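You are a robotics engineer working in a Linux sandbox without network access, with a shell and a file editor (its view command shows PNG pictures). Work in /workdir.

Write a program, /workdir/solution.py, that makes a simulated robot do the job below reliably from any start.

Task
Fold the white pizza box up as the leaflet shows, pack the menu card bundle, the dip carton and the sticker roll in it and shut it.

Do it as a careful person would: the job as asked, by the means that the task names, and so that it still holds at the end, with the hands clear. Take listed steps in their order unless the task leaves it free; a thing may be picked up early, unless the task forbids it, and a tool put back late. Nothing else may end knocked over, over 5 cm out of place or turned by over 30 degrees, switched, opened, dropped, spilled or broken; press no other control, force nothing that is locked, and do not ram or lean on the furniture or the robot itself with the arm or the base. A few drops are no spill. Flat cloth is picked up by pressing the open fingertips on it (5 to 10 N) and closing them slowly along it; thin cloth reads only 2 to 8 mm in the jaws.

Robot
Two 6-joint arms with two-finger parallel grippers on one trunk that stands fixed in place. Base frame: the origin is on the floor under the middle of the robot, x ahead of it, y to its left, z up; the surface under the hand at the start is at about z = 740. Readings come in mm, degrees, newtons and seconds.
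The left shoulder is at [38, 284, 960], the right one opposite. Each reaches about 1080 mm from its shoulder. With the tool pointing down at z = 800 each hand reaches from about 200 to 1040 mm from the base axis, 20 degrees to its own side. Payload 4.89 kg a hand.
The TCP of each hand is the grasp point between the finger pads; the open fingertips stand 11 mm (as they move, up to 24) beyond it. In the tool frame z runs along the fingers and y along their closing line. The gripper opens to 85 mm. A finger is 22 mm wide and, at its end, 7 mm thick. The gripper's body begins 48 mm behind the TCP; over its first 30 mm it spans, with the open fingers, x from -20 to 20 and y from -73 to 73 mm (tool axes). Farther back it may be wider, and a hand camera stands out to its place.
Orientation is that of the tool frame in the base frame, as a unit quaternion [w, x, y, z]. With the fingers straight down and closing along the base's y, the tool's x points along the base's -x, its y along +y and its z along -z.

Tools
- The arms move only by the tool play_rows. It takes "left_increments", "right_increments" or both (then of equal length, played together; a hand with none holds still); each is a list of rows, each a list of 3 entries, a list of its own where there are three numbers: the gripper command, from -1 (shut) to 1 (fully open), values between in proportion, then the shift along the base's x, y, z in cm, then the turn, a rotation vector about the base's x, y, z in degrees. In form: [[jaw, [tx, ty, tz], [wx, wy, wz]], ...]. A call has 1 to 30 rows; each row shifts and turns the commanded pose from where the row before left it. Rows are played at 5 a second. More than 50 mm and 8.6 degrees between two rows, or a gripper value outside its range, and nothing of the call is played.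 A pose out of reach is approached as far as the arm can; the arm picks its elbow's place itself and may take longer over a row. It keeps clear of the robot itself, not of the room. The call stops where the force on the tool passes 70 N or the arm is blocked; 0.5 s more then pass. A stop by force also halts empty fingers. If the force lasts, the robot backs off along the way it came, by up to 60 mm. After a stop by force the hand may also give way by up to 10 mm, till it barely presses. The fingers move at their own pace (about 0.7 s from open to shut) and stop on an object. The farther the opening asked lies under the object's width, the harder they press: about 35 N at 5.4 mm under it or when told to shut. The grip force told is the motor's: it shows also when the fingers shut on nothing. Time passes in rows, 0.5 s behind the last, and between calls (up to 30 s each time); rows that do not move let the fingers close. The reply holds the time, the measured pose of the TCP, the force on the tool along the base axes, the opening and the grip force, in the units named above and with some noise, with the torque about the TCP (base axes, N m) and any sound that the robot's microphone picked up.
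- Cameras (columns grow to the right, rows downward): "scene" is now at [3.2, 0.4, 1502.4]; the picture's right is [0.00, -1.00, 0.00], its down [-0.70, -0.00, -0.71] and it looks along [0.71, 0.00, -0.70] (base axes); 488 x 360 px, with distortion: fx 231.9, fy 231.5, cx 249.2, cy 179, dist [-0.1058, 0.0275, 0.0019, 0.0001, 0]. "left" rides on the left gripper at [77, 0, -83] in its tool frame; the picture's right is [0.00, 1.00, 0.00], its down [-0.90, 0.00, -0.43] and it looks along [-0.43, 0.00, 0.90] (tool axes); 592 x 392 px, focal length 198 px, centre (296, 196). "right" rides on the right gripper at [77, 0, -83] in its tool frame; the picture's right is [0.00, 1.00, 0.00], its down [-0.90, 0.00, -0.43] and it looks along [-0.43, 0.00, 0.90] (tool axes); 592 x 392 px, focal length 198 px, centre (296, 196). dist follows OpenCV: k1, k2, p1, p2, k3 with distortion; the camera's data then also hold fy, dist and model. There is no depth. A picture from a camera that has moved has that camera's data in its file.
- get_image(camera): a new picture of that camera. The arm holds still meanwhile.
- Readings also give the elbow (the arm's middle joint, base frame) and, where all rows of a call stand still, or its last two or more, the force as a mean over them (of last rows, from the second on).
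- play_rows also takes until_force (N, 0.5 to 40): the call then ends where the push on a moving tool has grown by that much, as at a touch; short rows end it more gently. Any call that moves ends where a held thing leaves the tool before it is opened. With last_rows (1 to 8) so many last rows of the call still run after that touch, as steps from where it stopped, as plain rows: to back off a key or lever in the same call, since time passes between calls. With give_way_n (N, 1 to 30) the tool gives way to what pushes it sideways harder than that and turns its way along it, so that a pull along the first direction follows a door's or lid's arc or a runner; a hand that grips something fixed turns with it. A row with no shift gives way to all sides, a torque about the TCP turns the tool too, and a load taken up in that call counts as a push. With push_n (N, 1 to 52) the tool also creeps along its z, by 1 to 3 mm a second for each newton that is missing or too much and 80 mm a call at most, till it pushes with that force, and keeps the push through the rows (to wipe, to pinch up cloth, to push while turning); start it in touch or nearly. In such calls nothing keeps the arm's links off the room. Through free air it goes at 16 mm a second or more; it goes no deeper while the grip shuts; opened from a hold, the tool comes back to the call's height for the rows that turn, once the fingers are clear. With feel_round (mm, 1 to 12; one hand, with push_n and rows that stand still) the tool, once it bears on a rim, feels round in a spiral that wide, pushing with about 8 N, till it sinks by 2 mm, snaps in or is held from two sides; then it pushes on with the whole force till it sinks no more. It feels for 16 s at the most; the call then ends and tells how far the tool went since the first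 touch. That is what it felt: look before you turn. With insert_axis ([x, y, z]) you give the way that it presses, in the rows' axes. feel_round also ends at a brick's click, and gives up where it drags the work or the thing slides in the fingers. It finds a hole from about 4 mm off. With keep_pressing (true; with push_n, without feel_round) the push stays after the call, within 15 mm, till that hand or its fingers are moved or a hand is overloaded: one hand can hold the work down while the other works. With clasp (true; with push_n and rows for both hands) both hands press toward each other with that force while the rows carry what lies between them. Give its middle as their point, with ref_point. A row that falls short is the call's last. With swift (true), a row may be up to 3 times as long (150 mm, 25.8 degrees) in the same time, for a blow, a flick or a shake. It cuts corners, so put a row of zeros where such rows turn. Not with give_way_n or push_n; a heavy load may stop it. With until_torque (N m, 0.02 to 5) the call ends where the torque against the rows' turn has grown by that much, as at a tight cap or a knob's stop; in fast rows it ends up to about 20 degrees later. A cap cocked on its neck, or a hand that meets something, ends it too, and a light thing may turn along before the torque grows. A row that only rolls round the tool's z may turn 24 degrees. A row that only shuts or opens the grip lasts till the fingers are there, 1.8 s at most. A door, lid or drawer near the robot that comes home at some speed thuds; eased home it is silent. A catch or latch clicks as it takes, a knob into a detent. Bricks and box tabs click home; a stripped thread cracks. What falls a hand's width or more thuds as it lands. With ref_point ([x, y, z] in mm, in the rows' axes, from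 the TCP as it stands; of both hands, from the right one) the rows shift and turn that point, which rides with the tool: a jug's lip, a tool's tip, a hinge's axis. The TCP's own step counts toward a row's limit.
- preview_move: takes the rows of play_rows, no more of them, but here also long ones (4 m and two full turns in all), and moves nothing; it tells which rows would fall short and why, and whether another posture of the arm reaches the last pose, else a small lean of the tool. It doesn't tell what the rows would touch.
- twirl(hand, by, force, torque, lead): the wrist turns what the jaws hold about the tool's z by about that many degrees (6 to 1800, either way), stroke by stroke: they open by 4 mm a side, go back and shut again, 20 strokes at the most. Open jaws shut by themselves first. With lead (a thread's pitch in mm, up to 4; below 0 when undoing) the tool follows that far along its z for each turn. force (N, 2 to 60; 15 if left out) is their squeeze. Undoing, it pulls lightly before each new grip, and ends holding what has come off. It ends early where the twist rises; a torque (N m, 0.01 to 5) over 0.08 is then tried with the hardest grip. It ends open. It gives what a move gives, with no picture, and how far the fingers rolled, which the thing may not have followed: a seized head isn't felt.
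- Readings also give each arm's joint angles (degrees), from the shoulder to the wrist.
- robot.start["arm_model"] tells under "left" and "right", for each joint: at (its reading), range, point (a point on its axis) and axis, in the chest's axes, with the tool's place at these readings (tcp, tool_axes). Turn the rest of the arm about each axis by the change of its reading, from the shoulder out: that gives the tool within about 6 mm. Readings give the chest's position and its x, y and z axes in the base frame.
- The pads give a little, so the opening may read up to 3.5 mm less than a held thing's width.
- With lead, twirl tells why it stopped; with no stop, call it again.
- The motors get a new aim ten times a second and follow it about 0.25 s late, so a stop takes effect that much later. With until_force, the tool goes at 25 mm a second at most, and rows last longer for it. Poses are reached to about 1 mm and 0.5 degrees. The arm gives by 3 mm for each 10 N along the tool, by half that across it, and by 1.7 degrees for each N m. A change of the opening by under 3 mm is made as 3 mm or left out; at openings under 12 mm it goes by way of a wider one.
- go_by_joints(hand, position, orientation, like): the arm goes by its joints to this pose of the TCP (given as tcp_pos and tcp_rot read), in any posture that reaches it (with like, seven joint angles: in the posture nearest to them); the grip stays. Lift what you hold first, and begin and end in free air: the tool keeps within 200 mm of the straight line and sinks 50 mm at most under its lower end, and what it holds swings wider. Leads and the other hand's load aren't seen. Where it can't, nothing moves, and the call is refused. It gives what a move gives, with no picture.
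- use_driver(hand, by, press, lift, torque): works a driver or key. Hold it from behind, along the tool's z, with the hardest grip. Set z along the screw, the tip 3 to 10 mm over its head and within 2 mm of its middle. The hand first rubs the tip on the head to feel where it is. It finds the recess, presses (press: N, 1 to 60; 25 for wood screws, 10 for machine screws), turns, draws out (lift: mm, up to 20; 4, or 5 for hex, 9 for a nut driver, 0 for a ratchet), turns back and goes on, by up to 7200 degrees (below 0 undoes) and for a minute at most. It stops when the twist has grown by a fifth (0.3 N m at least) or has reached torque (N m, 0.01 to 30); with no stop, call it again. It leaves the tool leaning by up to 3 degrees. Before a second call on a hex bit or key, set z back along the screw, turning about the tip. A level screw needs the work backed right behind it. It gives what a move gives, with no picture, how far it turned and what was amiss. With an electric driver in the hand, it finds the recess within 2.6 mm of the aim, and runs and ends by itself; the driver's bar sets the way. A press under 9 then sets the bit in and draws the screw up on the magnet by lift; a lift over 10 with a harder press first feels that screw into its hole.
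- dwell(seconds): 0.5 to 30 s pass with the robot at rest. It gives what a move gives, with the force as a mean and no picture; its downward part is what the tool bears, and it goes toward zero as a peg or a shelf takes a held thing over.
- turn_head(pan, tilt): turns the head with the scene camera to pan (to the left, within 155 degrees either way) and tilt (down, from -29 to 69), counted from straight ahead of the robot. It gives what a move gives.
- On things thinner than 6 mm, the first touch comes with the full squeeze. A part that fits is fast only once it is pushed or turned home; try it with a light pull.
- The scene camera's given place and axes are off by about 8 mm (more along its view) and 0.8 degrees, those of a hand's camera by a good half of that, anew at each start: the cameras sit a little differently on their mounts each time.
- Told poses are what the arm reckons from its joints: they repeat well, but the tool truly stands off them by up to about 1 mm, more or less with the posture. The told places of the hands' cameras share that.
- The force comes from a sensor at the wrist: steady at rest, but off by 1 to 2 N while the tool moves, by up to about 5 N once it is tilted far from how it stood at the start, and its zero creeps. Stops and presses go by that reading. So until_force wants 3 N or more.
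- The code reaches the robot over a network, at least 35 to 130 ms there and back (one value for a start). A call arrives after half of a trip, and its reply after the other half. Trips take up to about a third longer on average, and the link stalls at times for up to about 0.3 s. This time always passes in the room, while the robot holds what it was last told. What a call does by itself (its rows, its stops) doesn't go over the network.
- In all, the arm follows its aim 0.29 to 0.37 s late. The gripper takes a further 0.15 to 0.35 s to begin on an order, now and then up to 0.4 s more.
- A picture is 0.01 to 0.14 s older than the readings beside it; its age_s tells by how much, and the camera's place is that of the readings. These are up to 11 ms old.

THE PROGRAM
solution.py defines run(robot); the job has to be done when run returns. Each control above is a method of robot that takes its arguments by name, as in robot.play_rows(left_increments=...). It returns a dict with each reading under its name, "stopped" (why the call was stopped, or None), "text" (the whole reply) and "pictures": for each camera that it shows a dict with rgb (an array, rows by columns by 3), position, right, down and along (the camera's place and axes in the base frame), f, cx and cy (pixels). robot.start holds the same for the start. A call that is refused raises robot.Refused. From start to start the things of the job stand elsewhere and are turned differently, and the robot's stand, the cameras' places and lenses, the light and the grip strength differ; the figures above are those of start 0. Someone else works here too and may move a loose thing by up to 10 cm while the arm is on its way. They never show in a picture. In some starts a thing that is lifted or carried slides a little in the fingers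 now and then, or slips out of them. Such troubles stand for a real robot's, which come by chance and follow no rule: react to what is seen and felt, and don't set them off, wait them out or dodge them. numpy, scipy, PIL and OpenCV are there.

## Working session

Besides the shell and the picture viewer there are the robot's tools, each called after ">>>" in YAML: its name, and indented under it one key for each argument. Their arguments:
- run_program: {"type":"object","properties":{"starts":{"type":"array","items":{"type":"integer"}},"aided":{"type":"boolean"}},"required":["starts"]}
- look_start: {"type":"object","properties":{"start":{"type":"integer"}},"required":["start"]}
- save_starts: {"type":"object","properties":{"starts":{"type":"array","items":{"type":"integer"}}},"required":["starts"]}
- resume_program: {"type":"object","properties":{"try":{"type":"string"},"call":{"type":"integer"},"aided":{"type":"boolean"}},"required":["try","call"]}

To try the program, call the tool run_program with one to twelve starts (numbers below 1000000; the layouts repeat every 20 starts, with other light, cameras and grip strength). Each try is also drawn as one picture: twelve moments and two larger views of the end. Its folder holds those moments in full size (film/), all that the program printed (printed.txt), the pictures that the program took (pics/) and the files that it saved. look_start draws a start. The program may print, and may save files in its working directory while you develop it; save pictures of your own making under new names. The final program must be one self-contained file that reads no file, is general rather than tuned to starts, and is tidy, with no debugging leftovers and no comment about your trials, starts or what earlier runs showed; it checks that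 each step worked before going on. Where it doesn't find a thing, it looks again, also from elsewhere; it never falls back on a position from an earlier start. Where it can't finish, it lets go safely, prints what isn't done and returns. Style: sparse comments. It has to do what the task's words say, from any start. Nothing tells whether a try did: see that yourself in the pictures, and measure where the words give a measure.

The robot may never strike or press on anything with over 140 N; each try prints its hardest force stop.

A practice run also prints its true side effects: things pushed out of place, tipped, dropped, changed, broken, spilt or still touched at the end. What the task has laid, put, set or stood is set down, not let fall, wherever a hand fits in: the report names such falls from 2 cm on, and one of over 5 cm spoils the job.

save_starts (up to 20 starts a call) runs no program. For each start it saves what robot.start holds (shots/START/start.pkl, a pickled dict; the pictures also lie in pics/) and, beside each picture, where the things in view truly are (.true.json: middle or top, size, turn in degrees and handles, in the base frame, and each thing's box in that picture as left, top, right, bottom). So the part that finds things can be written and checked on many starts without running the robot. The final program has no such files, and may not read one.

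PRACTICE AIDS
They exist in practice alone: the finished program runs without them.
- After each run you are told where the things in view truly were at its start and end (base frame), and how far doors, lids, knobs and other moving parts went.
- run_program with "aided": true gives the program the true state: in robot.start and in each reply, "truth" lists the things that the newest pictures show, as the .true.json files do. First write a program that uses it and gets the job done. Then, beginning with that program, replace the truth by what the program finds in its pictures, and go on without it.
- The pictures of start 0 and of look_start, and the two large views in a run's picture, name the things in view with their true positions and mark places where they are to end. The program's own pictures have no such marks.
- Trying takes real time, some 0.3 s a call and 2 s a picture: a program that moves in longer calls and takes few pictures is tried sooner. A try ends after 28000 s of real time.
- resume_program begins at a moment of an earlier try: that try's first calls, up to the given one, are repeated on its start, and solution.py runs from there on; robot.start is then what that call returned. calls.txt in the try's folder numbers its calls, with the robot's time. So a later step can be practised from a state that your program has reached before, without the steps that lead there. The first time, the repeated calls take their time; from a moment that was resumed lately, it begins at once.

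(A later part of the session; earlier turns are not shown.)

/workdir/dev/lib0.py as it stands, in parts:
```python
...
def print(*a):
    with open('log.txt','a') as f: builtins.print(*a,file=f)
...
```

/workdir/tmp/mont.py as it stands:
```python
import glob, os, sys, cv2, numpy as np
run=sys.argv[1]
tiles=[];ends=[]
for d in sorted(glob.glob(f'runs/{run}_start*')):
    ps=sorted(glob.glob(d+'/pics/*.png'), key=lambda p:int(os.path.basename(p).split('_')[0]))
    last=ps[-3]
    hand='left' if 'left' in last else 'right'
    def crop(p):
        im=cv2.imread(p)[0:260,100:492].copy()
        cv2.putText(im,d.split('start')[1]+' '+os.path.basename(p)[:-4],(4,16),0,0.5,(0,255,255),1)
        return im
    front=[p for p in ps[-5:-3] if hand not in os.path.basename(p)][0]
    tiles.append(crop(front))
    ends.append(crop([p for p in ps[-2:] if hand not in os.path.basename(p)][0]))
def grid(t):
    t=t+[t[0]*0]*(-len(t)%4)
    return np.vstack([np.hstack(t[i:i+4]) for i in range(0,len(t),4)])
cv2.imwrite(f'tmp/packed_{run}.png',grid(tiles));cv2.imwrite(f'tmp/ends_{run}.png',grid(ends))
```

View /workdir/tmp/packed_075.png

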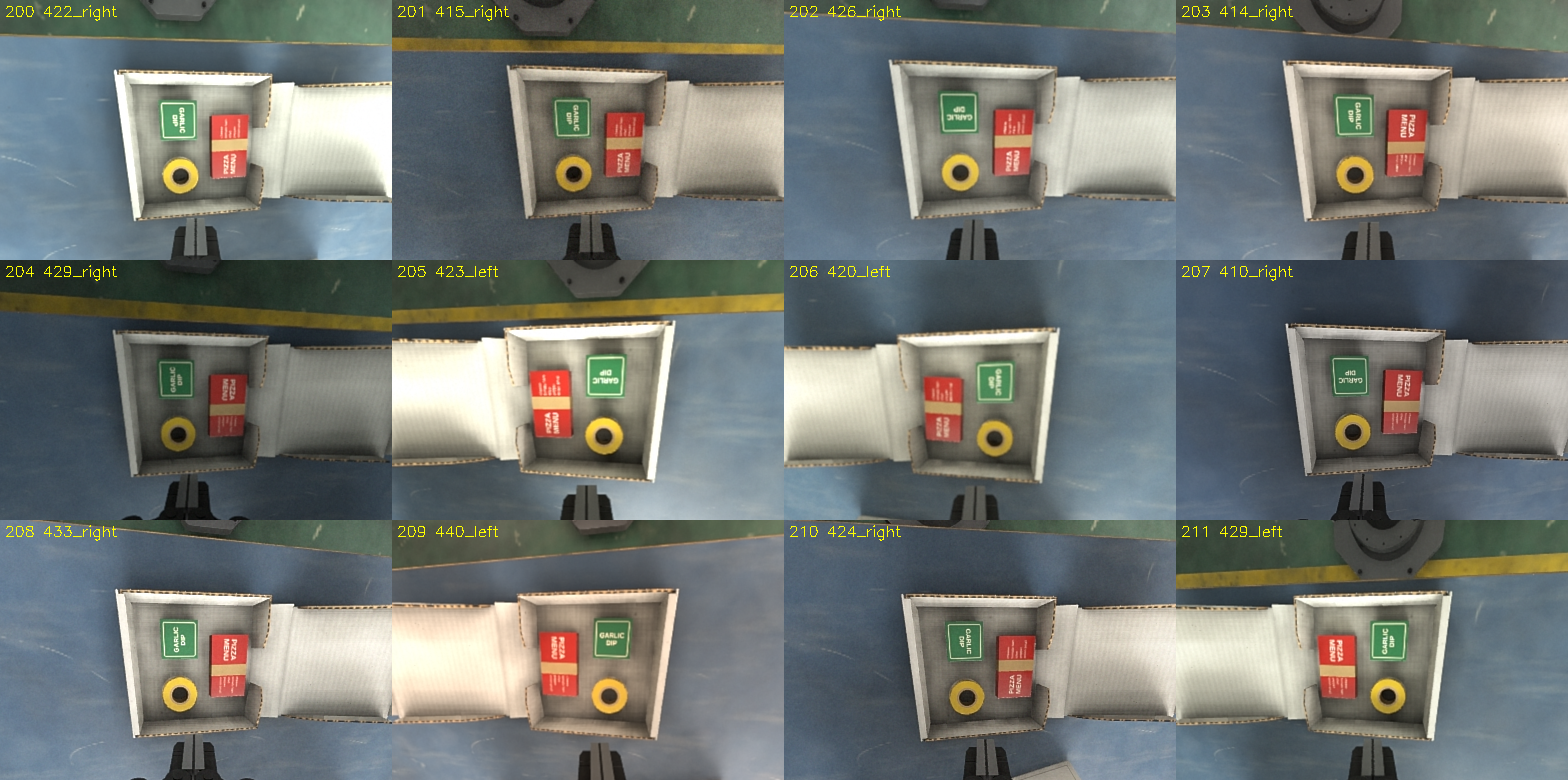

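View /workdir/tmp/ends_075.png

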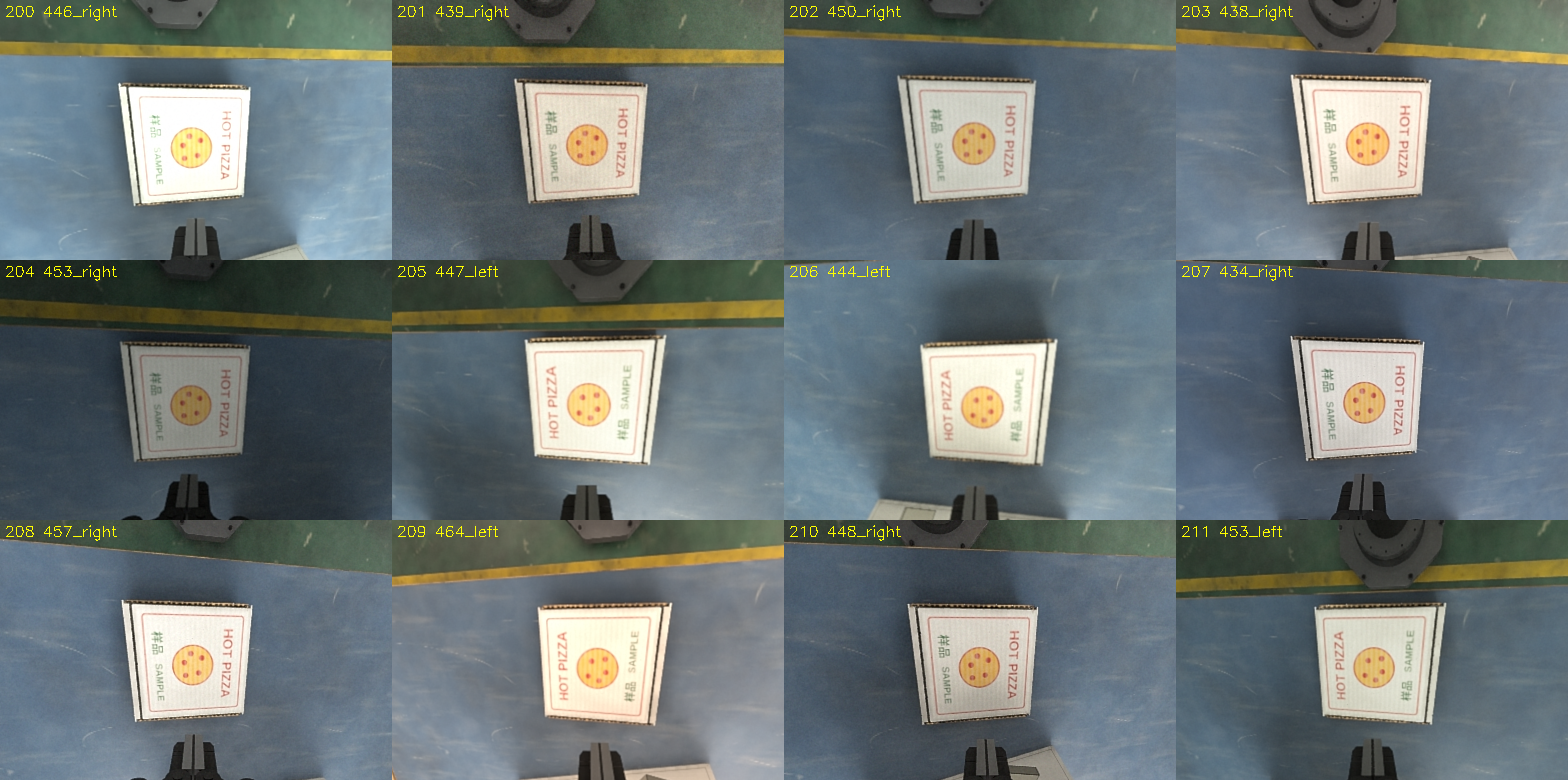

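>>> run_program:
  starts: [212,213,214,215,216,217,218,219]
  aided: false

```text
start 212: the program ran to its end; ended at 750 s after 381 calls; force stops 0; side effects: none; picture: runs/076_start212/film.png
truly, at the start (base frame, mm): white pizza box middle [601.0, -23.0, 741.0], turned -12.0 degrees; menu card bundle middle [505.0, 354.0, 749.0], turned 180.0 degrees; white pizza box inside top [602.0, -21.0, 743.0], turned -12.0 degrees; dip carton middle [616.0, -413.0, 752.0], turned -56.0 degrees; sticker roll middle [899.0, -134.0, 751.0], turned -9.0 degrees; white pizza box lid flap middle [672.0, 309.0, 741.0], turned to 0.0 degrees (shut 90.0, open 0.0); white pizza box lid middle [649.0, 203.0, 741.0], turned to 0.0 degrees (shut 90.0, open 0.0); white pizza box right lid wing middle [751.0, 185.0, 741.0], turned to 0.0 degrees (shut 90.0, open 0.0); white pizza box left lid wing middle [550.0, 228.0, 741.0], turned to 0.0 degrees (shut 90.0, open 0.0); white pizza box back wall middle [626.0, 93.0, 741.0], turned to -0.0 degrees (shut 90.0, open 0.0); white pizza box right back ear middle [736.0, 69.0, 741.0], turned to 0.0 degrees (shut 90.0, open 0.0); white pizza box inner wall middle [564.0, -196.0, 741.0], turned to -0.0 degrees (shut 90.0, open 0.0); leaflet middle [984.0, 157.0, 873.0], turned -111.0 degrees; white pizza box wall top middle [571.0, -168.0, 741.0], turned to -0.0 degrees (shut 90.0, open 0.0); white pizza box left back ear middle [515.0, 116.0, 741.0], turned to 0.0 degrees (shut 90.0, open 0.0); white pizza box right front ear middle [687.0, -161.0, 741.0], turned to -0.0 degrees (shut 90.0, open 0.0)
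truly, at the end (base frame, mm): white pizza box lid middle [615.0, -79.0, 796.0], turned to 91.5 degrees (shut 90.0, open 0.0); white pizza box wall top middle [612.0, -175.0, 794.0], turned to 91.6 degrees (shut 90.0, open 0.0); white pizza box lid flap middle [613.0, -167.0, 775.0], turned to 88.1 degrees (shut 90.0, open 0.0); white pizza box right side middle [702.0, -89.0, 768.0], turned to 89.5 degrees (shut 90.0, open 0.0); white pizza box inner wall middle [612.0, -171.0, 768.0], turned to 87.6 degrees (shut 90.0, open 0.0); white pizza box front wall middle [612.0, -178.0, 768.0], turned to 89.5 degrees (shut 90.0, open 0.0); white pizza box left lid wing middle [537.0, -81.0, 776.0], turned to 100.3 degrees (shut 90.0, open 0.0); white pizza box left side middle [528.0, -84.0, 768.0], turned to 89.5 degrees (shut 90.0, open 0.0); white pizza box back wall middle [618.0, 6.0, 768.0], turned to 87.6 degrees (shut 90.0, open 0.0); leaflet middle [984.0, 157.0, 873.0], turned -111.0 degrees
truly, parts that move: white pizza box lid flap turns from 90 (shut) to 0 (open) degrees: 0 at the start, 0 to 109.8 on the way, 88.1 at the end; white pizza box lid turns from 90 (shut) to 0 (open) degrees: 0 at the start, -2.6 to 91.5 on the way, 91.5 at the end; white pizza box right lid wing turns from 90 (shut) to 0 (open) degrees: 0 at the start, 0 to 172 on the way, 101.2 at the end; white pizza box left lid wing turns from 90 (shut) to 0 (open) degrees: 0 at the start, 0 to 170.7 on the way, 100.3 at the end; white pizza box back wall turns from 90 (shut) to 0 (open) degrees: -0 at the start, -1.8 to 90.5 on the way, 87.6 at the end; white pizza box right back ear turns from 90 (shut) to 0 (open) degrees: 0 at the start, -37.3 to 152.3 on the way, 89.5 at the end; white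 pizza box inner wall turns from 90 (shut) to 0 (open) degrees: -0 at the start, -0 to 125.7 on the way, 87.6 at the end; white pizza box wall top turns from 90 (shut) to 0 (open) degrees: -0 at the start, -0 to 92.7 on the way, 91.6 at the end
The box is folded, packed and shut.

start 213: the program ran to its end; ended at 782 s after 391 calls; force stops 0; side effects: none; picture: runs/076_start213/film.png
truly, at the start (base frame, mm): white pizza box middle [727.0, 92.0, 741.0], turned -40.0 degrees; menu card bundle middle [598.0, 462.0, 749.0], turned -25.0 degrees; white pizza box inside top [728.0, 93.0, 743.0], turned -40.0 degrees; dip carton middle [823.0, -273.0, 752.0], turned 24.0 degrees; sticker roll middle [723.0, -301.0, 751.0], turned 39.0 degrees; white pizza box right front ear middle [740.0, -71.0, 741.0], turned to -0.0 degrees (shut 90.0, open 0.0); white pizza box left side middle [640.0, 164.0, 741.0], turned to 0.0 degrees (shut 90.0, open 0.0); white pizza box left back ear middle [715.0, 255.0, 741.0], turned to 0.0 degrees (shut 90.0, open 0.0); white pizza box inner wall middle [614.0, -45.0, 741.0], turned to -0.0 degrees (shut 90.0, open 0.0); white pizza box wall top middle [633.0, -22.0, 741.0], turned to -0.0 degrees (shut 90.0, open 0.0); white pizza box front wall middle [652.0, 1.0, 741.0], turned to -0.0 degrees (shut 90.0, open 0.0); white pizza box left front ear middle [565.0, 73.0, 741.0], turned to -0.0 degrees (shut 90.0, open 0.0); white pizza box left lid wing middle [798.0, 338.0, 741.0], turned to 0.0 degrees (shut 90.0, open 0.0); white pizza box right side middle [815.0, 20.0, 741.0], turned to 0.0 degrees (shut 90.0, open 0.0); white pizza box back wall middle [803.0, 183.0, 741.0], turned to -0.0 degrees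 (shut 90.0, open 0.0); leaflet middle [1047.0, -40.0, 873.0], turned -92.0 degrees
truly, at the end (base frame, mm): white pizza box lid middle [666.0, -31.0, 795.0], turned to 91.8 degrees (shut 90.0, open 0.0); white pizza box wall top middle [663.0, -127.0, 795.0], turned to 89.4 degrees (shut 90.0, open 0.0); white pizza box lid flap middle [663.0, -118.0, 774.0], turned to 87.8 degrees (shut 90.0, open 0.0); white pizza box right side middle [753.0, -41.0, 768.0], turned to 89.2 degrees (shut 90.0, open 0.0); white pizza box inner wall middle [663.0, -123.0, 768.0], turned to 89.9 degrees (shut 90.0, open 0.0); white pizza box front wall middle [663.0, -130.0, 768.0], turned to 89.5 degrees (shut 90.0, open 0.0); white pizza box left lid wing middle [587.0, -32.0, 775.0], turned to 99.8 degrees (shut 90.0, open 0.0); white pizza box left side middle [579.0, -36.0, 768.0], turned to 89.2 degrees (shut 90.0, open 0.0); white pizza box back wall middle [669.0, 54.0, 768.0], turned to 87.6 degrees (shut 90.0, open 0.0); leaflet middle [1047.0, -40.0, 873.0], turned -92.0 degrees
truly, parts that move: white pizza box right front ear turns from 90 (shut) to 0 (open) degrees: -0 at the start, -32.5 to 152.3 on the way, 89.6 at the end; white pizza box left side turns from 90 (shut) to 0 (open) degrees: 0 at the start, 0 to 151.7 on the way, 89.2 at the end; white pizza box left back ear turns from 90 (shut) to 0 (open) degrees: 0 at the start, -47.6 to 154.4 on the way, 89.4 at the end; white pizza box inner wall turns from 90 (shut) to 0 (open) degrees: -0 at the start, -0 to 124.3 on the way, 89.9 at the end; white pizza box wall top turns from 90 (shut) to 0 (open) degrees: -0 at the start, -0.1 to 90.8 on the way, 89.4 at the end; white pizza box front wall turns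 from 90 (shut) to 0 (open) degrees: -0 at the start, -0 to 90.5 on the way, 89.5 at the end; white pizza box left front ear turns from 90 (shut) to 0 (open) degrees: -0 at the start, -47.6 to 155.4 on the way, 89.6 at the end; white pizza box left lid wing turns from 90 (shut) to 0 (open) degrees: 0 at the start, 0 to 170.1 on the way, 99.8 at the end
The box is folded, packed and shut.

start 214: the program ran to its end; ended at 787 s after 382 calls; force stops 0; side effects: none; picture: runs/076_start214/film.png
truly, at the start (base frame, mm): white pizza box middle [694.0, -136.0, 741.0], turned -14.0 degrees; menu card bundle middle [772.0, 344.0, 749.0], turned 154.0 degrees; white pizza box inside top [695.0, -135.0, 743.0], turned -14.0 degrees; dip carton middle [796.0, -378.0, 752.0], turned 11.0 degrees; sticker roll middle [580.0, -400.0, 751.0], turned -23.0 degrees; white pizza box inner wall middle [650.0, -308.0, 741.0], turned to -0.0 degrees (shut 90.0, open 0.0); white pizza box wall top middle [657.0, -280.0, 741.0], turned to -0.0 degrees (shut 90.0, open 0.0); white pizza box left front ear middle [556.0, -222.0, 741.0], turned to -0.0 degrees (shut 90.0, open 0.0); white pizza box front wall middle [665.0, -251.0, 741.0], turned to -0.0 degrees (shut 90.0, open 0.0); white pizza box right front ear middle [775.0, -278.0, 741.0], turned to -0.0 degrees (shut 90.0, open 0.0); white pizza box left lid wing middle [653.0, 117.0, 741.0], turned to 0.0 degrees (shut 90.0, open 0.0); white pizza box left back ear middle [614.0, 6.0, 741.0], turned to 0.0 degrees (shut 90.0, open 0.0); white pizza box left side middle [585.0, -108.0, 741.0], turned to 0.0 degrees (shut 90.0, open 0.0); white pizza box lid middle [752.0, 88.0, 741.0], turned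 to 0.0 degrees (shut 90.0, open 0.0); white pizza box back wall middle [724.0, -22.0, 741.0], turned to -0.0 degrees (shut 90.0, open 0.0); white pizza box right side middle [804.0, -164.0, 741.0], turned to 0.0 degrees (shut 90.0, open 0.0)
truly, at the end (base frame, mm): white pizza box lid middle [668.0, -81.0, 796.0], turned to 91.6 degrees (shut 90.0, open 0.0); white pizza box wall top middle [666.0, -176.0, 794.0], turned to 90.8 degrees (shut 90.0, open 0.0); white pizza box lid flap middle [666.0, -168.0, 775.0], turned to 88.0 degrees (shut 90.0, open 0.0); white pizza box right side middle [754.0, -89.0, 768.0], turned to 89.4 degrees (shut 90.0, open 0.0); white pizza box inner wall middle [666.0, -173.0, 768.0], turned to 88.5 degrees (shut 90.0, open 0.0); white pizza box front wall middle [666.0, -180.0, 768.0], turned to 89.5 degrees (shut 90.0, open 0.0); white pizza box left lid wing middle [589.0, -83.0, 775.0], turned to 100.3 degrees (shut 90.0, open 0.0); white pizza box left side middle [581.0, -87.0, 768.0], turned to 89.4 degrees (shut 90.0, open 0.0); white pizza box back wall middle [669.0, 5.0, 768.0], turned to 87.6 degrees (shut 90.0, open 0.0); leaflet middle [1004.0, -55.0, 873.0], turned -94.0 degrees
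truly, parts that move: white pizza box inner wall turns from 90 (shut) to 0 (open) degrees: -0 at the start, -0 to 125.1 on the way, 88.5 at the end; white pizza box wall top turns from 90 (shut) to 0 (open) degrees: -0 at the start, -0.3 to 92 on the way, 90.8 at the end; white pizza box left front ear turns from 90 (shut) to 0 (open) degrees: -0 at the start, -49.2 to 159.9 on the way, 89.6 at the end; white pizza box front wall turns from 90 (shut) to 0 (open) degrees: -0 at the start, -0.6 to 90.5 on the way, 89.5 at the end; white pizza box right front ear turns from 90 (shut) to 0 (open) degrees: -0 at the start, -32.3 to 148.7 on the way, 89.6 at the end; white pizza box left lid wing turns from 90 (shut) to 0 (open) degrees: 0 at the start, 0 to 170.7 on the way, 100.3 at the end; white pizza box left back ear turns from 90 (shut) to 0 (open) degrees: 0 at the start, -49.2 to 157.4 on the way, 89.5 at the end; white pizza box left side turns from 90 (shut) to 0 (open) degrees: 0 at the start, 0 to 152.1 on the way, 89.4 at the end
The box is folded, packed and shut.

start 215: the program ran to its end; ended at 767 s after 391 calls; force stops 0; side effects: none; picture: runs/076_start215/film.png
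truly, at the start (base frame, mm): white pizza box middle [656.0, -20.0, 741.0], turned 27.0 degrees; menu card bundle middle [652.0, 432.0, 749.0], turned 76.0 degrees; white pizza box inside top [655.0, -18.0, 743.0], turned 27.0 degrees; dip carton middle [910.0, -225.0, 752.0], turned 168.0 degrees; sticker roll middle [682.0, -404.0, 751.0], turned -89.0 degrees; white pizza box right lid wing middle [641.0, 236.0, 741.0], turned to 0.0 degrees (shut 90.0, open 0.0); white pizza box left front ear middle [609.0, -176.0, 741.0], turned to -0.0 degrees (shut 90.0, open 0.0); white pizza box lid middle [551.0, 186.0, 741.0], turned to -0.0 degrees (shut 90.0, open 0.0); white pizza box inner wall middle [737.0, -178.0, 741.0], turned to -0.0 degrees (shut 90.0, open 0.0); white pizza box lid flap middle [502.0, 283.0, 741.0], turned to 0.0 degrees (shut 90.0, open 0.0); white pizza box right back ear middle [704.0, 136.0, 741.0], turned to 0.0 degrees (shut 90.0, open 0.0); white pizza box wall top middle [723.0, -152.0, 741.0], turned to -0.0 degrees (shut 90.0, open 0.0); white pizza box front wall middle [710.0, -125.0, 741.0], turned to -0.0 degrees (shut 90.0, open 0.0); white pizza box back wall middle [603.0, 86.0, 741.0], turned to -0.0 degrees (shut 90.0, open 0.0); white pizza box left side middle [555.0, -71.0, 741.0], turned to 0.0 degrees (shut 90.0, open 0.0); white pizza box left lid wing middle [458.0, 143.0, 741.0], turned to 0.0 degrees (shut 90.0, open 0.0)
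truly, at the end (base frame, mm): white pizza box lid middle [673.0, -66.0, 797.0], turned to 91.0 degrees (shut 90.0, open 0.0); white pizza box wall top middle [676.0, -162.0, 795.0], turned to 89.0 degrees (shut 90.0, open 0.0); white pizza box lid flap middle [675.0, -154.0, 777.0], turned to 88.5 degrees (shut 90.0, open 0.0); white pizza box right side middle [760.0, -72.0, 768.0], turned to 89.2 degrees (shut 90.0, open 0.0); white pizza box inner wall middle [675.0, -158.0, 768.0], turned to 90.2 degrees (shut 90.0, open 0.0); white pizza box front wall middle [676.0, -165.0, 768.0], turned to 89.5 degrees (shut 90.0, open 0.0); white pizza box left lid wing middle [595.0, -72.0, 776.0], turned to 99.3 degrees (shut 90.0, open 0.0); white pizza box left side middle [587.0, -75.0, 768.0], turned to 89.2 degrees (shut 90.0, open 0.0); white pizza box back wall middle [672.0, 19.0, 768.0], turned to 87.6 degrees (shut 90.0, open 0.0); leaflet middle [1032.0, 98.0, 873.0], turned -81.0 degrees
truly, parts that move: white pizza box right lid wing turns from 90 (shut) to 0 (open) degrees: 0 at the start, 0 to 171.6 on the way, 100.6 at the end; white pizza box left front ear turns from 90 (shut) to 0 (open) degrees: -0 at the start, -41.1 to 156.3 on the way, 89.6 at the end; white pizza box lid turns from 90 (shut) to 0 (open) degrees: -0 at the start, -2.1 to 91 on the way, 91 at the end; white pizza box inner wall turns from 90 (shut) to 0 (open) degrees: -0 at the start, -0 to 123.7 on the way, 90.2 at the end; white pizza box lid flap turns from 90 (shut) to 0 (open) degrees: 0 at the start, 0 to 107.7 on the way, 88.5 at the end; white pizza box right back ear turns from 90 (shut) to 0 (open) degrees: 0 at the start, -44.2 to 151.4 on the way, 89.4 at the end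; white pizza box wall top turns from 90 (shut) to 0 (open) degrees: -0 at the start, -0.2 to 90.5 on the way, 89 at the end; white pizza box front wall turns from 90 (shut) to 0 (open) degrees: -0 at the start, -0 to 90.6 on the way, 89.5 at the end
The box is folded, packed and shut.

start 216: the program ran to its end; ended at 767 s after 382 calls; force stops 0; side effects: none; picture: runs/076_start216/film.png
truly, at the start (base frame, mm): white pizza box middle [656.0, 1.0, 741.0], turned 2.0 degrees; menu card bundle middle [650.0, 486.0, 749.0], turned 155.0 degrees; white pizza box inside top [656.0, 3.0, 743.0], turned 2.0 degrees; dip carton middle [657.0, -266.0, 752.0], turned 23.0 degrees; sticker roll middle [626.0, -421.0, 751.0], turned 28.0 degrees; white pizza box left back ear middle [539.0, 115.0, 741.0], turned to 0.0 degrees (shut 90.0, open 0.0); white pizza box back wall middle [652.0, 120.0, 741.0], turned to -0.0 degrees (shut 90.0, open 0.0); white pizza box left lid wing middle [545.0, 232.0, 741.0], turned to 0.0 degrees (shut 90.0, open 0.0); white pizza box lid middle [647.0, 232.0, 741.0], turned to 0.0 degrees (shut 90.0, open 0.0); white pizza box left front ear middle [547.0, -120.0, 741.0], turned to -0.0 degrees (shut 90.0, open 0.0); white pizza box inner wall middle [663.0, -176.0, 741.0], turned to -0.0 degrees (shut 90.0, open 0.0); white pizza box left side middle [543.0, -3.0, 741.0], turned to 0.0 degrees (shut 90.0, open 0.0); white pizza box wall top middle [661.0, -147.0, 741.0], turned to -0.0 degrees (shut 90.0, open 0.0); white pizza box front wall middle [660.0, -117.0, 741.0], turned to -0.0 degrees (shut 90.0, open 0.0); white pizza box right back ear middle [765.0, 123.0, 741.0], turned to 0.0 degrees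 (shut 90.0, open 0.0); white pizza box right lid wing middle [750.0, 240.0, 741.0], turned to 0.0 degrees (shut 90.0, open 0.0)
truly, at the end (base frame, mm): white pizza box lid middle [617.0, 28.0, 796.0], turned to 91.1 degrees (shut 90.0, open 0.0); white pizza box wall top middle [620.0, -68.0, 795.0], turned to 88.6 degrees (shut 90.0, open 0.0); white pizza box lid flap middle [619.0, -60.0, 776.0], turned to 88.4 degrees (shut 90.0, open 0.0); white pizza box right side middle [704.0, 23.0, 768.0], turned to 89.2 degrees (shut 90.0, open 0.0); white pizza box inner wall middle [619.0, -64.0, 769.0], turned to 90.6 degrees (shut 90.0, open 0.0); white pizza box front wall middle [620.0, -71.0, 768.0], turned to 89.5 degrees (shut 90.0, open 0.0); white pizza box left lid wing middle [539.0, 22.0, 776.0], turned to 100.5 degrees (shut 90.0, open 0.0); white pizza box left side middle [531.0, 18.0, 768.0], turned to 89.2 degrees (shut 90.0, open 0.0); white pizza box back wall middle [615.0, 113.0, 768.0], turned to 87.6 degrees (shut 90.0, open 0.0); leaflet middle [1006.0, 95.0, 873.0], turned -87.0 degrees
truly, parts that move: white pizza box left back ear turns from 90 (shut) to 0 (open) degrees: 0 at the start, -42.7 to 156.6 on the way, 89.4 at the end; white pizza box back wall turns from 90 (shut) to 0 (open) degrees: -0 at the start, -0.3 to 90.5 on the way, 87.6 at the end; white pizza box left lid wing turns from 90 (shut) to 0 (open) degrees: 0 at the start, 0 to 170.9 on the way, 100.5 at the end; white pizza box lid turns from 90 (shut) to 0 (open) degrees: 0 at the start, -2.4 to 91.1 on the way, 91.1 at the end; white pizza box left front ear turns from 90 (shut) to 0 (open) degrees: -0 at the start, -42.7 to 157 on the way, 89.6 at the end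; white pizza box inner wall turns from 90 (shut) to 0 (open) degrees: -0 at the start, -0 to 123.1 on the way, 90.6 at the end; white pizza box left side turns from 90 (shut) to 0 (open) degrees: 0 at the start, 0 to 150.4 on the way, 89.2 at the end; white pizza box wall top turns from 90 (shut) to 0 (open) degrees: -0 at the start, -0 to 90 on the way, 88.6 at the end
The box is folded, packed and shut.

start 217: the program ran to its end; ended at 842 s after 425 calls; force stops 0; side effects: none; picture: runs/076_start217/film.png
truly, at the start (base frame, mm): white pizza box middle [755.0, -1.0, 741.0], turned 32.0 degrees; menu card bundle middle [869.0, 408.0, 749.0], turned 5.0 degrees; white pizza box inside top [754.0, 1.0, 743.0], turned 32.0 degrees; dip carton middle [563.0, -262.0, 752.0], turned -76.0 degrees; sticker roll middle [688.0, -315.0, 751.0], turned -57.0 degrees; white pizza box lid flap middle [576.0, 288.0, 741.0], turned to 0.0 degrees (shut 90.0, open 0.0); white pizza box left front ear middle [720.0, -160.0, 741.0], turned to -0.0 degrees (shut 90.0, open 0.0); white pizza box lid middle [633.0, 196.0, 741.0], turned to 0.0 degrees (shut 90.0, open 0.0); white pizza box left lid wing middle [544.0, 145.0, 741.0], turned to 0.0 degrees (shut 90.0, open 0.0); white pizza box right lid wing middle [718.0, 253.0, 741.0], turned to 0.0 degrees (shut 90.0, open 0.0); white pizza box left side middle [658.0, -60.0, 741.0], turned to 0.0 degrees (shut 90.0, open 0.0); white pizza box back wall middle [692.0, 100.0, 741.0], turned to -0.0 degrees (shut 90.0, open 0.0); white pizza box wall top middle [832.0, -127.0, 741.0], turned to -0.0 degrees (shut 90.0, open 0.0); white pizza box inner wall middle [848.0, -152.0, 741.0], turned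 to -0.0 degrees (shut 90.0, open 0.0); white pizza box front wall middle [817.0, -102.0, 741.0], turned to -0.0 degrees (shut 90.0, open 0.0); white pizza box left back ear middle [597.0, 40.0, 741.0], turned to 0.0 degrees (shut 90.0, open 0.0)
truly, at the end (base frame, mm): white pizza box lid middle [699.0, -72.0, 796.0], turned to 91.1 degrees (shut 90.0, open 0.0); white pizza box wall top middle [701.0, -168.0, 795.0], turned to 87.7 degrees (shut 90.0, open 0.0); white pizza box lid flap middle [701.0, -160.0, 776.0], turned to 88.4 degrees (shut 90.0, open 0.0); white pizza box right side middle [786.0, -78.0, 768.0], turned to 89.2 degrees (shut 90.0, open 0.0); white pizza box inner wall middle [701.0, -164.0, 769.0], turned to 91.6 degrees (shut 90.0, open 0.0); white pizza box front wall middle [701.0, -171.0, 768.0], turned to 89.5 degrees (shut 90.0, open 0.0); white pizza box left lid wing middle [621.0, -78.0, 776.0], turned to 99.5 degrees (shut 90.0, open 0.0); white pizza box back wall middle [698.0, 13.0, 768.0], turned to 87.6 degrees (shut 90.0, open 0.0); white pizza box left side middle [613.0, -81.0, 768.0], turned to 89.2 degrees (shut 90.0, open 0.0); leaflet middle [1049.0, -28.0, 873.0], turned -88.0 degrees
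truly, parts that move: white pizza box lid flap turns from 90 (shut) to 0 (open) degrees: 0 at the start, 0 to 109.5 on the way, 88.4 at the end; white pizza box left front ear turns from 90 (shut) to 0 (open) degrees: -0 at the start, -45.8 to 154.1 on the way, 89.6 at the end; white pizza box lid turns from 90 (shut) to 0 (open) degrees: 0 at the start, -2.6 to 91.1 on the way, 91.1 at the end; white pizza box left lid wing turns from 90 (shut) to 0 (open) degrees: 0 at the start, 0 to 169.4 on the way, 99.5 at the end; white pizza box right lid wing turns from 90 (shut) to 0 (open) degrees: 0 at the start, 0 to 169.9 on the way, 99.8 at the end; white pizza box left side turns from 90 (shut) to 0 (open) degrees: 0 at the start, 0 to 151.2 on the way, 89.2 at the end; white pizza box back wall turns from 90 (shut) to 0 (open) degrees: -0 at the start, -0.9 to 90.5 on the way, 87.6 at the end; white pizza box wall top turns from 90 (shut) to 0 (open) degrees: -0 at the start, -0 to 88.2 on the way, 87.7 at the end
The box is folded, packed and shut.

start 218: the program ran to its end; ended at 782 s after 404 calls; force stops 0; side effects: none; picture: runs/076_start218/film.png
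truly, at the start (base frame, mm): white pizza box middle [598.0, -93.0, 741.0], turned 42.0 degrees; menu card bundle middle [545.0, 314.0, 749.0], turned 125.0 degrees; white pizza box inside top [597.0, -91.0, 743.0], turned 42.0 degrees; dip carton middle [685.0, -463.0, 752.0], turned 65.0 degrees; sticker roll middle [511.0, -364.0, 751.0], turned -77.0 degrees; white pizza box right lid wing middle [520.0, 151.0, 741.0], turned to 0.0 degrees (shut 90.0, open 0.0); white pizza box right back ear middle [605.0, 70.0, 741.0], turned to 0.0 degrees (shut 90.0, open 0.0); white pizza box lid middle [445.0, 81.0, 741.0], turned to -0.0 degrees (shut 90.0, open 0.0); white pizza box back wall middle [520.0, -4.0, 741.0], turned to -0.0 degrees (shut 90.0, open 0.0); white pizza box left front ear middle [591.0, -256.0, 741.0], turned to -0.0 degrees (shut 90.0, open 0.0); white pizza box lid flap middle [373.0, 162.0, 741.0], turned to 0.0 degrees (shut 90.0, open 0.0); white pizza box right side middle [683.0, -18.0, 741.0], turned to -0.0 degrees (shut 90.0, open 0.0); white pizza box left lid wing middle [366.0, 15.0, 741.0], turned to 0.0 degrees (shut 90.0, open 0.0); white pizza box left side middle [513.0, -168.0, 741.0], turned to 0.0 degrees (shut 90.0, open 0.0); white pizza box left back ear middle [436.0, -79.0, 741.0], turned to 0.0 degrees (shut 90.0, open 0.0); white pizza box wall top middle [696.0, -204.0, 741.0], turned to -0.0 degrees (shut 90.0, open 0.0)
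truly, at the end (base frame, mm): white pizza box lid middle [571.0, -75.0, 795.0], turned to 92.2 degrees (shut 90.0, open 0.0); white pizza box wall top middle [575.0, -170.0, 794.0], turned to 91.0 degrees (shut 90.0, open 0.0); white pizza box lid flap middle [575.0, -162.0, 773.0], turned to 87.5 degrees (shut 90.0, open 0.0); white pizza box right side middle [658.0, -78.0, 768.0], turned to 89.3 degrees (shut 90.0, open 0.0); white pizza box inner wall middle [575.0, -167.0, 768.0], turned to 88.3 degrees (shut 90.0, open 0.0); white pizza box front wall middle [575.0, -174.0, 768.0], turned to 89.5 degrees (shut 90.0, open 0.0); white pizza box left lid wing middle [493.0, -82.0, 774.0], turned to 100.7 degrees (shut 90.0, open 0.0); white pizza box left side middle [485.0, -86.0, 768.0], turned to 89.4 degrees (shut 90.0, open 0.0); white pizza box back wall middle [568.0, 11.0, 768.0], turned to 87.6 degrees (shut 90.0, open 0.0); leaflet middle [913.0, 34.0, 873.0], turned -84.0 degrees
truly, parts that move: white pizza box right lid wing turns from 90 (shut) to 0 (open) degrees: 0 at the start, 0 to 172 on the way, 101 at the end; white pizza box right back ear turns from 90 (shut) to 0 (open) degrees: 0 at the start, -37.6 to 151 on the way, 89.4 at the end; white pizza box lid turns from 90 (shut) to 0 (open) degrees: -0 at the start, -2.1 to 92.2 on the way, 92.2 at the end; white pizza box back wall turns from 90 (shut) to 0 (open) degrees: -0 at the start, -0.3 to 90.5 on the way, 87.6 at the end; white pizza box left front ear turns from 90 (shut) to 0 (open) degrees: -0 at the start, -50.5 to 158.8 on the way, 89.6 at the end; white pizza box lid flap turns from 90 (shut) to 0 (open) degrees: 0 at the start, 0 to 106.8 on the way, 87.5 at the end;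 white pizza box right side turns from 90 (shut) to 0 (open) degrees: -0 at the start, -0 to 149.2 on the way, 89.3 at the end; white pizza box left lid wing turns from 90 (shut) to 0 (open) degrees: 0 at the start, 0 to 171.5 on the way, 100.7 at the end
The box is folded, packed and shut.

start 219: the program ran to its end; ended at 772 s after 396 calls; force stops 0; side effects: none; picture: runs/076_start219/film.png
truly, at the start (base frame, mm): white pizza box middle [692.0, 15.0, 741.0], turned 1.0 degrees; menu card bundle middle [715.0, 449.0, 749.0], turned -2.0 degrees; white pizza box inside top [691.0, 17.0, 743.0], turned 1.0 degrees; dip carton middle [840.0, -181.0, 752.0], turned -39.0 degrees; sticker roll middle [697.0, -394.0, 751.0], turned -62.0 degrees; white pizza box inner wall middle [695.0, -162.0, 741.0], turned to -0.0 degrees (shut 90.0, open 0.0); white pizza box left back ear middle [576.0, 130.0, 741.0], turned to 0.0 degrees (shut 90.0, open 0.0); white pizza box wall top middle [695.0, -133.0, 741.0], turned to -0.0 degrees (shut 90.0, open 0.0); white pizza box left lid wing middle [584.0, 248.0, 741.0], turned to 0.0 degrees (shut 90.0, open 0.0); white pizza box front wall middle [694.0, -103.0, 741.0], turned to -0.0 degrees (shut 90.0, open 0.0); white pizza box left front ear middle [581.0, -105.0, 741.0], turned to -0.0 degrees (shut 90.0, open 0.0); white pizza box back wall middle [689.0, 134.0, 741.0], turned to -0.0 degrees (shut 90.0, open 0.0); white pizza box lid middle [687.0, 247.0, 741.0], turned to 0.0 degrees (shut 90.0, open 0.0); white pizza box left side middle [578.0, 13.0, 741.0], turned to 0.0 degrees (shut 90.0, open 0.0); white pizza box right front ear middle [807.0, -100.0, 741.0], turned to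 -0.0 degrees (shut 90.0, open 0.0); white pizza box lid flap middle [684.0, 355.0, 741.0], turned to 0.0 degrees (shut 90.0, open 0.0)
truly, at the end (base frame, mm): white pizza box lid middle [696.0, -67.0, 796.0], turned to 91.2 degrees (shut 90.0, open 0.0); white pizza box wall top middle [696.0, -163.0, 794.0], turned to 90.7 degrees (shut 90.0, open 0.0); white pizza box lid flap middle [696.0, -155.0, 776.0], turned to 88.3 degrees (shut 90.0, open 0.0); white pizza box right side middle [783.0, -75.0, 768.0], turned to 89.4 degrees (shut 90.0, open 0.0); white pizza box inner wall middle [696.0, -159.0, 768.0], turned to 88.6 degrees (shut 90.0, open 0.0); white pizza box front wall middle [696.0, -167.0, 768.0], turned to 89.5 degrees (shut 90.0, open 0.0); white pizza box left lid wing middle [618.0, -71.0, 776.0], turned to 99.5 degrees (shut 90.0, open 0.0); white pizza box left side middle [610.0, -74.0, 768.0], turned to 89.4 degrees (shut 90.0, open 0.0); white pizza box back wall middle [697.0, 18.0, 768.0], turned to 87.6 degrees (shut 90.0, open 0.0); leaflet middle [1130.0, -77.0, 873.0], turned -84.0 degrees
truly, parts that move: white pizza box inner wall turns from 90 (shut) to 0 (open) degrees: -0 at the start, -0 to 123.4 on the way, 88.6 at the end; white pizza box left back ear turns from 90 (shut) to 0 (open) degrees: 0 at the start, -43.6 to 156.2 on the way, 89.4 at the end; white pizza box wall top turns from 90 (shut) to 0 (open) degrees: -0 at the start, -0 to 92 on the way, 90.7 at the end; white pizza box left lid wing turns from 90 (shut) to 0 (open) degrees: 0 at the start, 0 to 169.4 on the way, 99.5 at the end; white pizza box front wall turns from 90 (shut) to 0 (open) degrees: -0 at the start, -0 to 90.5 on the way, 89.5 at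 the end; white pizza box left front ear turns from 90 (shut) to 0 (open) degrees: -0 at the start, -43.7 to 159 on the way, 89.6 at the end; white pizza box back wall turns from 90 (shut) to 0 (open) degrees: -0 at the start, -0.2 to 90.5 on the way, 87.6 at the end; white pizza box lid turns from 90 (shut) to 0 (open) degrees: 0 at the start, -2 to 91.2 on the way, 91.2 at the end
The box is folded, packed and shut.
```

```bash
cd /workdir && cat > tmp/seq.py <<'EOF'
import sys,glob,os
for d in sorted(glob.glob(f'runs/{sys.argv[1]}_start*')):
    out='';n=0
    for l in open(d+'/calls.txt'):
        w=l.split()
        if len(w)<4 or not w[0].isdigit(): continue
        if w[3]=='play_rows': n+=1
        else:
            out+=(str(n) if n else '')+{'get_image':'.','dwell':'w'}.get(w[3],'?'); n=0
    print(d[-3:],out)
EOF
python tmp/seq.py 075
```

```text
200 1..1..1..1..1..1..7..6.11w6..6.8w6..6.3w5w5w5w7..6.8w2.31..6.8w6..6.5w6..6.4w5..6.8w6..6.8w6..6.3w6..6.5w6..2.5..2.9..2.9..2.9..5.12w2..
201 1..1..1..1..1..1..7..6.11w6..6.8w6..6.3w5w5w5w7..6.8w2.31..6.8w6..6.5w6..6.4w5..6.11w6..6.8w6..6.3w6..6.5w6..2.9..2.9..2.9..5.12w2..
202 1..1..1..1..1..1..7..6.11w6..6.8w6..6.3w5w5w5w7..6.8w2.31..2.9..6.8w6..6.5w6..6.4w5..6.8w6..6.8w6..6.3w6..6.5w6..2.9..2.9..2.9..5.12w2..
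203 1..1..1..1..1..1..7..6.11w6..6.8w6..6.3w5w5w5w7..6.8w2.30..6.8w6..6.5w6..6.4w5..6.11w6..6.8w6..6.3w6..6.5w6..2.9..2.9..2.9..5.12w2..
204 1..1..1..1..1..1..2.9..7..6.11w6..6.8w6..6.3w5w5w5w7..6.8w2.30..6.8w6..6.5w6..6.4w5..6.11w6..6.8w6..6.3w6..6.5w6..2.10..2.9..2.9..5.12w2..
205 1..1..1..1..1..1..7..7..6.11w6..6.8w6..6.3w5w5w5w7..6.8w2.30..6.8w6..6.5w6..6.4w5..6.11w6..6.8w6..6.3w6..6.5w6..2.9..2.9..2.9..5.12w2..
206 1..1..1..1..1..1..7..6.8w6..6.8w6..6.3w5w5w5w7..6.8w2.30..6.8w6..6.5w6..6.4w5..6.8w6..6.8w6..6.3w6..6.5w6..2.9..2.10..2.5..2.9..5.12w2..
207 1..1..1..1..1..1..7..6.8w6..6.8w6..6.3w5w5w5w7..6.8w2.31..6.8w6..6.5w6..6.4w5..6.8w6..6.8w6..6.3w6..6.5w6..2.9..2.9..2.9..5.12w2..
208 1..1..1..1..1..1..2.9..7..7..6.8w6..6.8w6..6.3w5w5w5w7..6.8w2.30..6.8w6..6.5w6..6.4w5..6.8w6..6.8w6..6.3w6..6.5w6..2.9..2.9..2.9..5.12w2..
209 1..1..1..1..1..1..1..1..1..1..2.9..7..6.11w6..6.8w6..6.3w5w5w5w7..6.8w2.32..6.8w6..6.5w6..6.4w5..6.8w6..6.8w6..6.3w6..6.5w6..2.9..2.10..2.10..5.12w2..
210 1..1..1..1..1..1..7..6.8w6..6.8w6..6.3w5w5w5w7..6.8w2.31..6.8w6..6.5w6..6.4w5..6.6..6.8w6..6.8w6..6.3w6..6.5w6..2.10..2.9..2.9..5.12w2..
211 1..1..1..1..1..1..7..6.11w6..6.8w6..6.3w5w5w5w7..6.6..6.8w2.31..6.8w6..6.5w6..6.4w5..6.11w6..6.8w6..6.3w6..6.5w6..2.9..2.10..2.9..5.12w2..
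```

```bash
cd /workdir && python tmp/seq.py 076 && python tmp/mont.py 076 && python - <<'EOF'
import cv2,numpy as np
cv2.imwrite('/workdir/tmp/both_076.png',np.vstack([cv2.imread('/workdir/tmp/packed_076.png'),cv2.imread('/workdir/tmp/ends_076.png')]))
EOF
```

```text
212 1..1..1..1..1..1..7..6.8w6..6.8w6..6.3w5w5w5w7..6.8w2.30..6.8w6..6.5w6..6.4w5..6.8w6..6.8w6..6.3w6..6.5w6..2.9..2.9..2.9..5.12w2..
213 1..1..1..1..1..1..7..7..6.8w6..6.8w6..6.3w5w5w5w7..6.8w2.31..6.8w6..6.5w6..6.4w5..6.8w6..6.8w6..6.3w6..6.5w6..2.9..2.9..2.9..5.12w2..
214 1..1..1..1..1..1..7..6.8w6..6.8w6..6.3w5w5w5w7..6.8w2.31..6.8w6..6.5w6..6.4w5..6.8w6..6.8w6..6.3w6..6.5w6..2.9..2.9..2.9..5.12w2..
215 1..1..1..1..1..1..7..7..6.8w6..6.8w6..6.3w5w5w5w7..6.8w2.31..6.8w6..6.5w6..6.4w5..6.8w6..6.8w6..6.3w6..6.5w6..2.9..2.9..2.9..5.12w2..
216 1..1..1..1..1..1..7..6.8w6..6.8w6..6.3w5w5w5w7..6.8w2.31..6.8w6..6.5w6..6.4w5..6.8w6..6.8w6..6.3w6..6.5w6..2.9..2.9..2.9..5.12w2..
217 1..1..1..1..1..1..2.9..1..2.9..1..7..7..6.8w6..6.8w6..6.3w5w5w5w7..6.8w2.31..6.8w6..6.5w6..6.4w5..6.8w6..6.8w6..6.3w6..6.5w6..2.9..2.9..2.9..5.12w2..
218 1..1..1..1..1..1..2.9..7..7..6.8w6..6.8w6..6.3w5w5w5w7..6.8w2.30..6.8w6..6.5w6..6.4w5..6.8w6..6.8w6..6.3w6..6.5w6..2.9..2.9..2.9..5.12w2..
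219 1..1..1..1..1..1..2.9..7..6.8w6..6.8w6..6.3w5w5w5w7..6.8w2.31..6.8w6..6.5w6..6.4w5..6.8w6..6.8w6..6.3w6..6.5w6..2.9..2.9..2.9..5.12w2..
```

View /workdir/tmp/both_076.png

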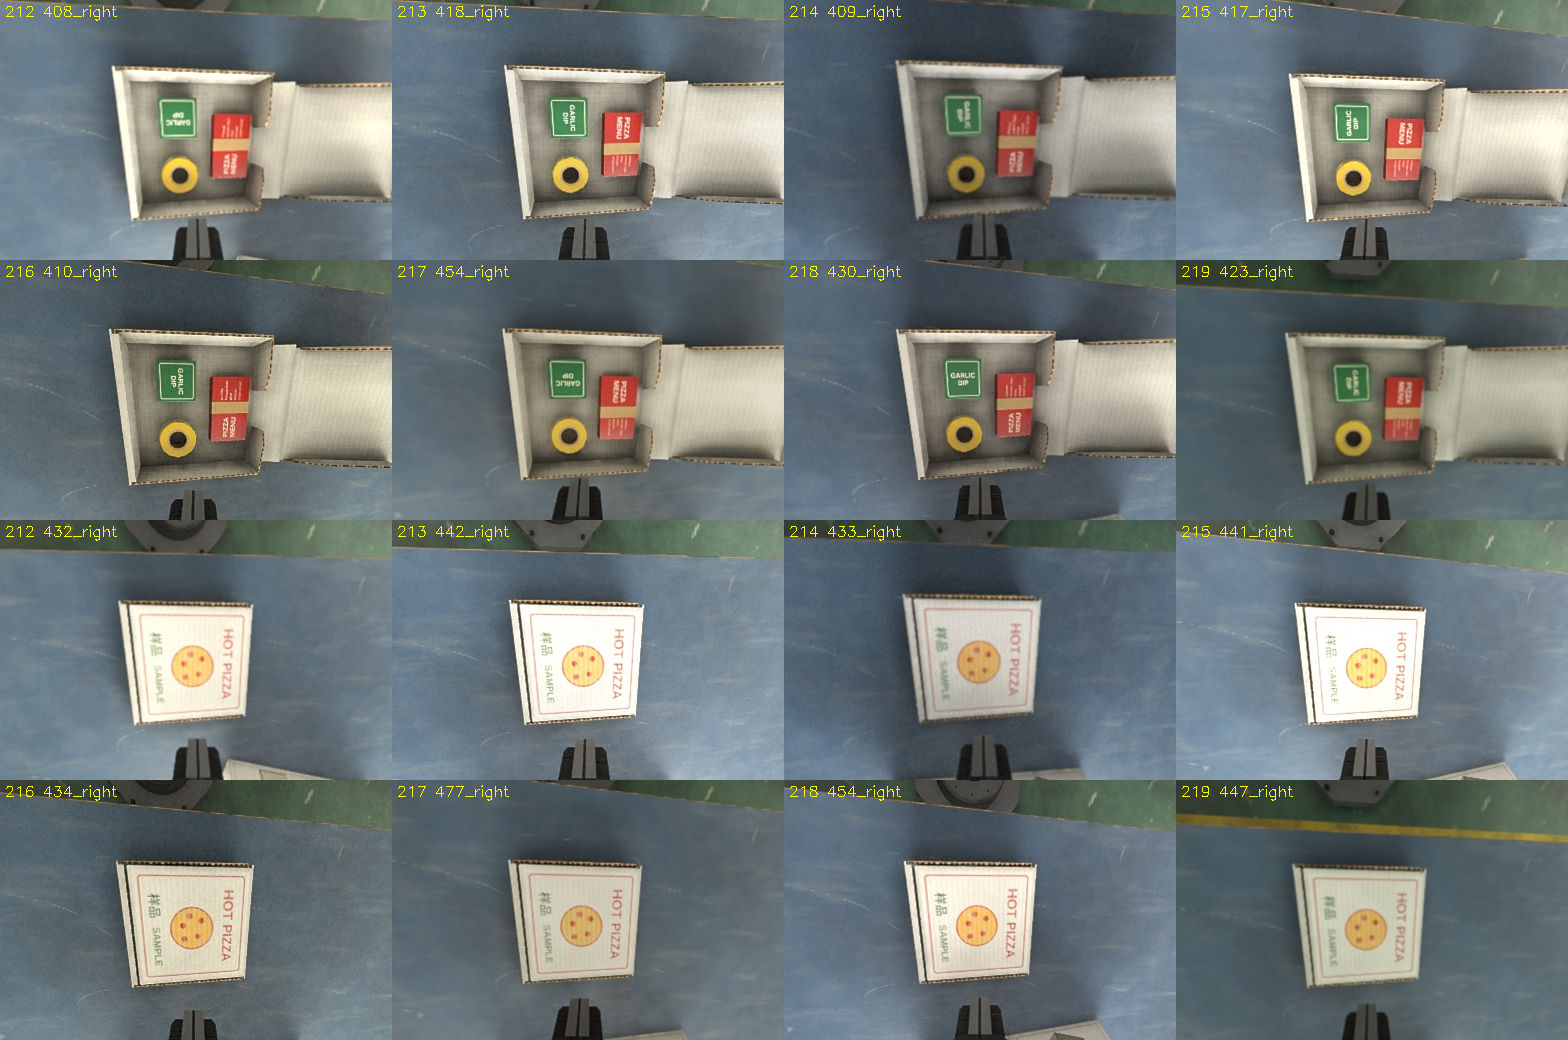

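```bash
cd /workdir && cat > tmp/m2.py <<'EOF'
import glob, os, cv2, numpy as np
def pics(d):
    return sorted([p for p in glob.glob(f'runs/{d}/pics/*.png') if not os.path.basename(p).startswith('000')], key=lambda p:int(os.path.basename(p).split('_')[0]))
def tile(p,d):
    im=cv2.resize(cv2.imread(p),(396,262),interpolation=cv2.INTER_AREA)
    cv2.putText(im,d[-3:]+' '+os.path.basename(p)[:-4],(4,16),0,0.5,(0,255,255),1)
    return im
rows=[]
d='075_start200'; p=pics(d); print([os.path.basename(q) for q in p[-18:]]); rows.append([tile(q,d) for q in (p[-17],p[-15],p[-14],p[-12])])
d='075_start206'; p=pics(d); print([os.path.basename(q) for q in p[-18:]]); rows.append([tile(q,d) for q in (p[-10],p[-9],p[-7],p[-6])])
d='076_start217'; p=pics(d); print([os.path.basename(q) for q in p[10:26]]); rows.append([tile(q,d) for q in (p[12],p[13],p[14],p[16])]); rows.append([tile(q,d) for q in (p[17],p[18],p[19],p[21])])
cv2.imwrite('tmp/m2.png',np.vstack([np.hstack(r) for r in rows]))
EOF
python tmp/m2.py; python - <<'EOF'
for d,a,b in (('075_start200',316,342),('075_start206',338,362)):
    L=open(f'/workdir/runs/{d}/calls.txt').read().splitlines()
    print(d,' | '.join(l for l in L if l.split()[0].isdigit() and a<=int(l.split()[0])<=b))
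EOF
```

```text
['352_left.png', '366_left.png', '367_right.png', '370_left.png', '377_left.png', '378_right.png', '381_left.png', '392_left.png', '393_right.png', '396_right.png', '406_left.png', '407_right.png', '410_right.png', '421_left.png', '422_right.png', '428_left.png', '445_left.png', '446_right.png']
['350_right.png', '364_left.png', '365_right.png', '368_left.png', '379_left.png', '380_right.png', '383_right.png', '395_left.png', '396_right.png', '399_right.png', '405_left.png', '406_right.png', '409_right.png', '420_left.png', '421_right.png', '427_right.png', '444_left.png', '445_right.png']
['021_left.png', '022_right.png', '025_right.png', '038_left.png', '039_right.png', '042_left.png', '043_right.png', '047_right.png', '060_left.png', '061_right.png', '064_left.png', '065_right.png', '075_left.png', '076_right.png', '086_left.png', '087_right.png']
075_start200 316 629.9 s play_rows | 317 632.0 s play_rows | 318 634.1 s play_rows | 319 634.2 s get_image | 320 634.3 s get_image | 321 638.5 s play_rows | 322 640.8 s play_rows | 323 640.9 s get_image | 324 642.4 s play_rows | 325 646.0 s play_rows | 326 647.7 s play_rows | 327 649.0 s play_rows | 328 651.6 s play_rows | 329 651.6 s get_image | 330 651.8 s get_image | 331 654.3 s play_rows | 332 656.4 s play_rows | 333 656.5 s get_image | 334 658.0 s play_rows | 335 661.7 s play_rows | 336 664.1 s play_rows | 337 670.2 s play_rows | 338 673.3 s play_rows | 339 675.1 s play_rows | 340 677.3 s play_rows | 341 678.4 s play_rows | 342 680.8 s play_rows
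075_start206 338 712.2 s play_rows | 339 715.4 s play_rows | 340 717.2 s play_rows | 341 719.5 s play_rows | 342 720.7 s play_rows | 343 723.5 s play_rows | 344 723.6 s get_image | 345 723.8 s get_image | 346 726.8 s play_rows | 347 729.1 s play_rows | 348 729.2 s get_image | 349 730.8 s play_rows | 350 734.4 s play_rows | 351 736.2 s play_rows | 352 737.5 s play_rows | 353 739.9 s play_rows | 354 740.0 s get_image | 355 740.2 s get_image | 356 743.1 s play_rows | 357 745.6 s play_rows | 358 745.7 s get_image | 359 747.3 s play_rows | 360 751.1 s play_rows | 361 753.6 s play_rows | 362 760.4 s play_rows
```

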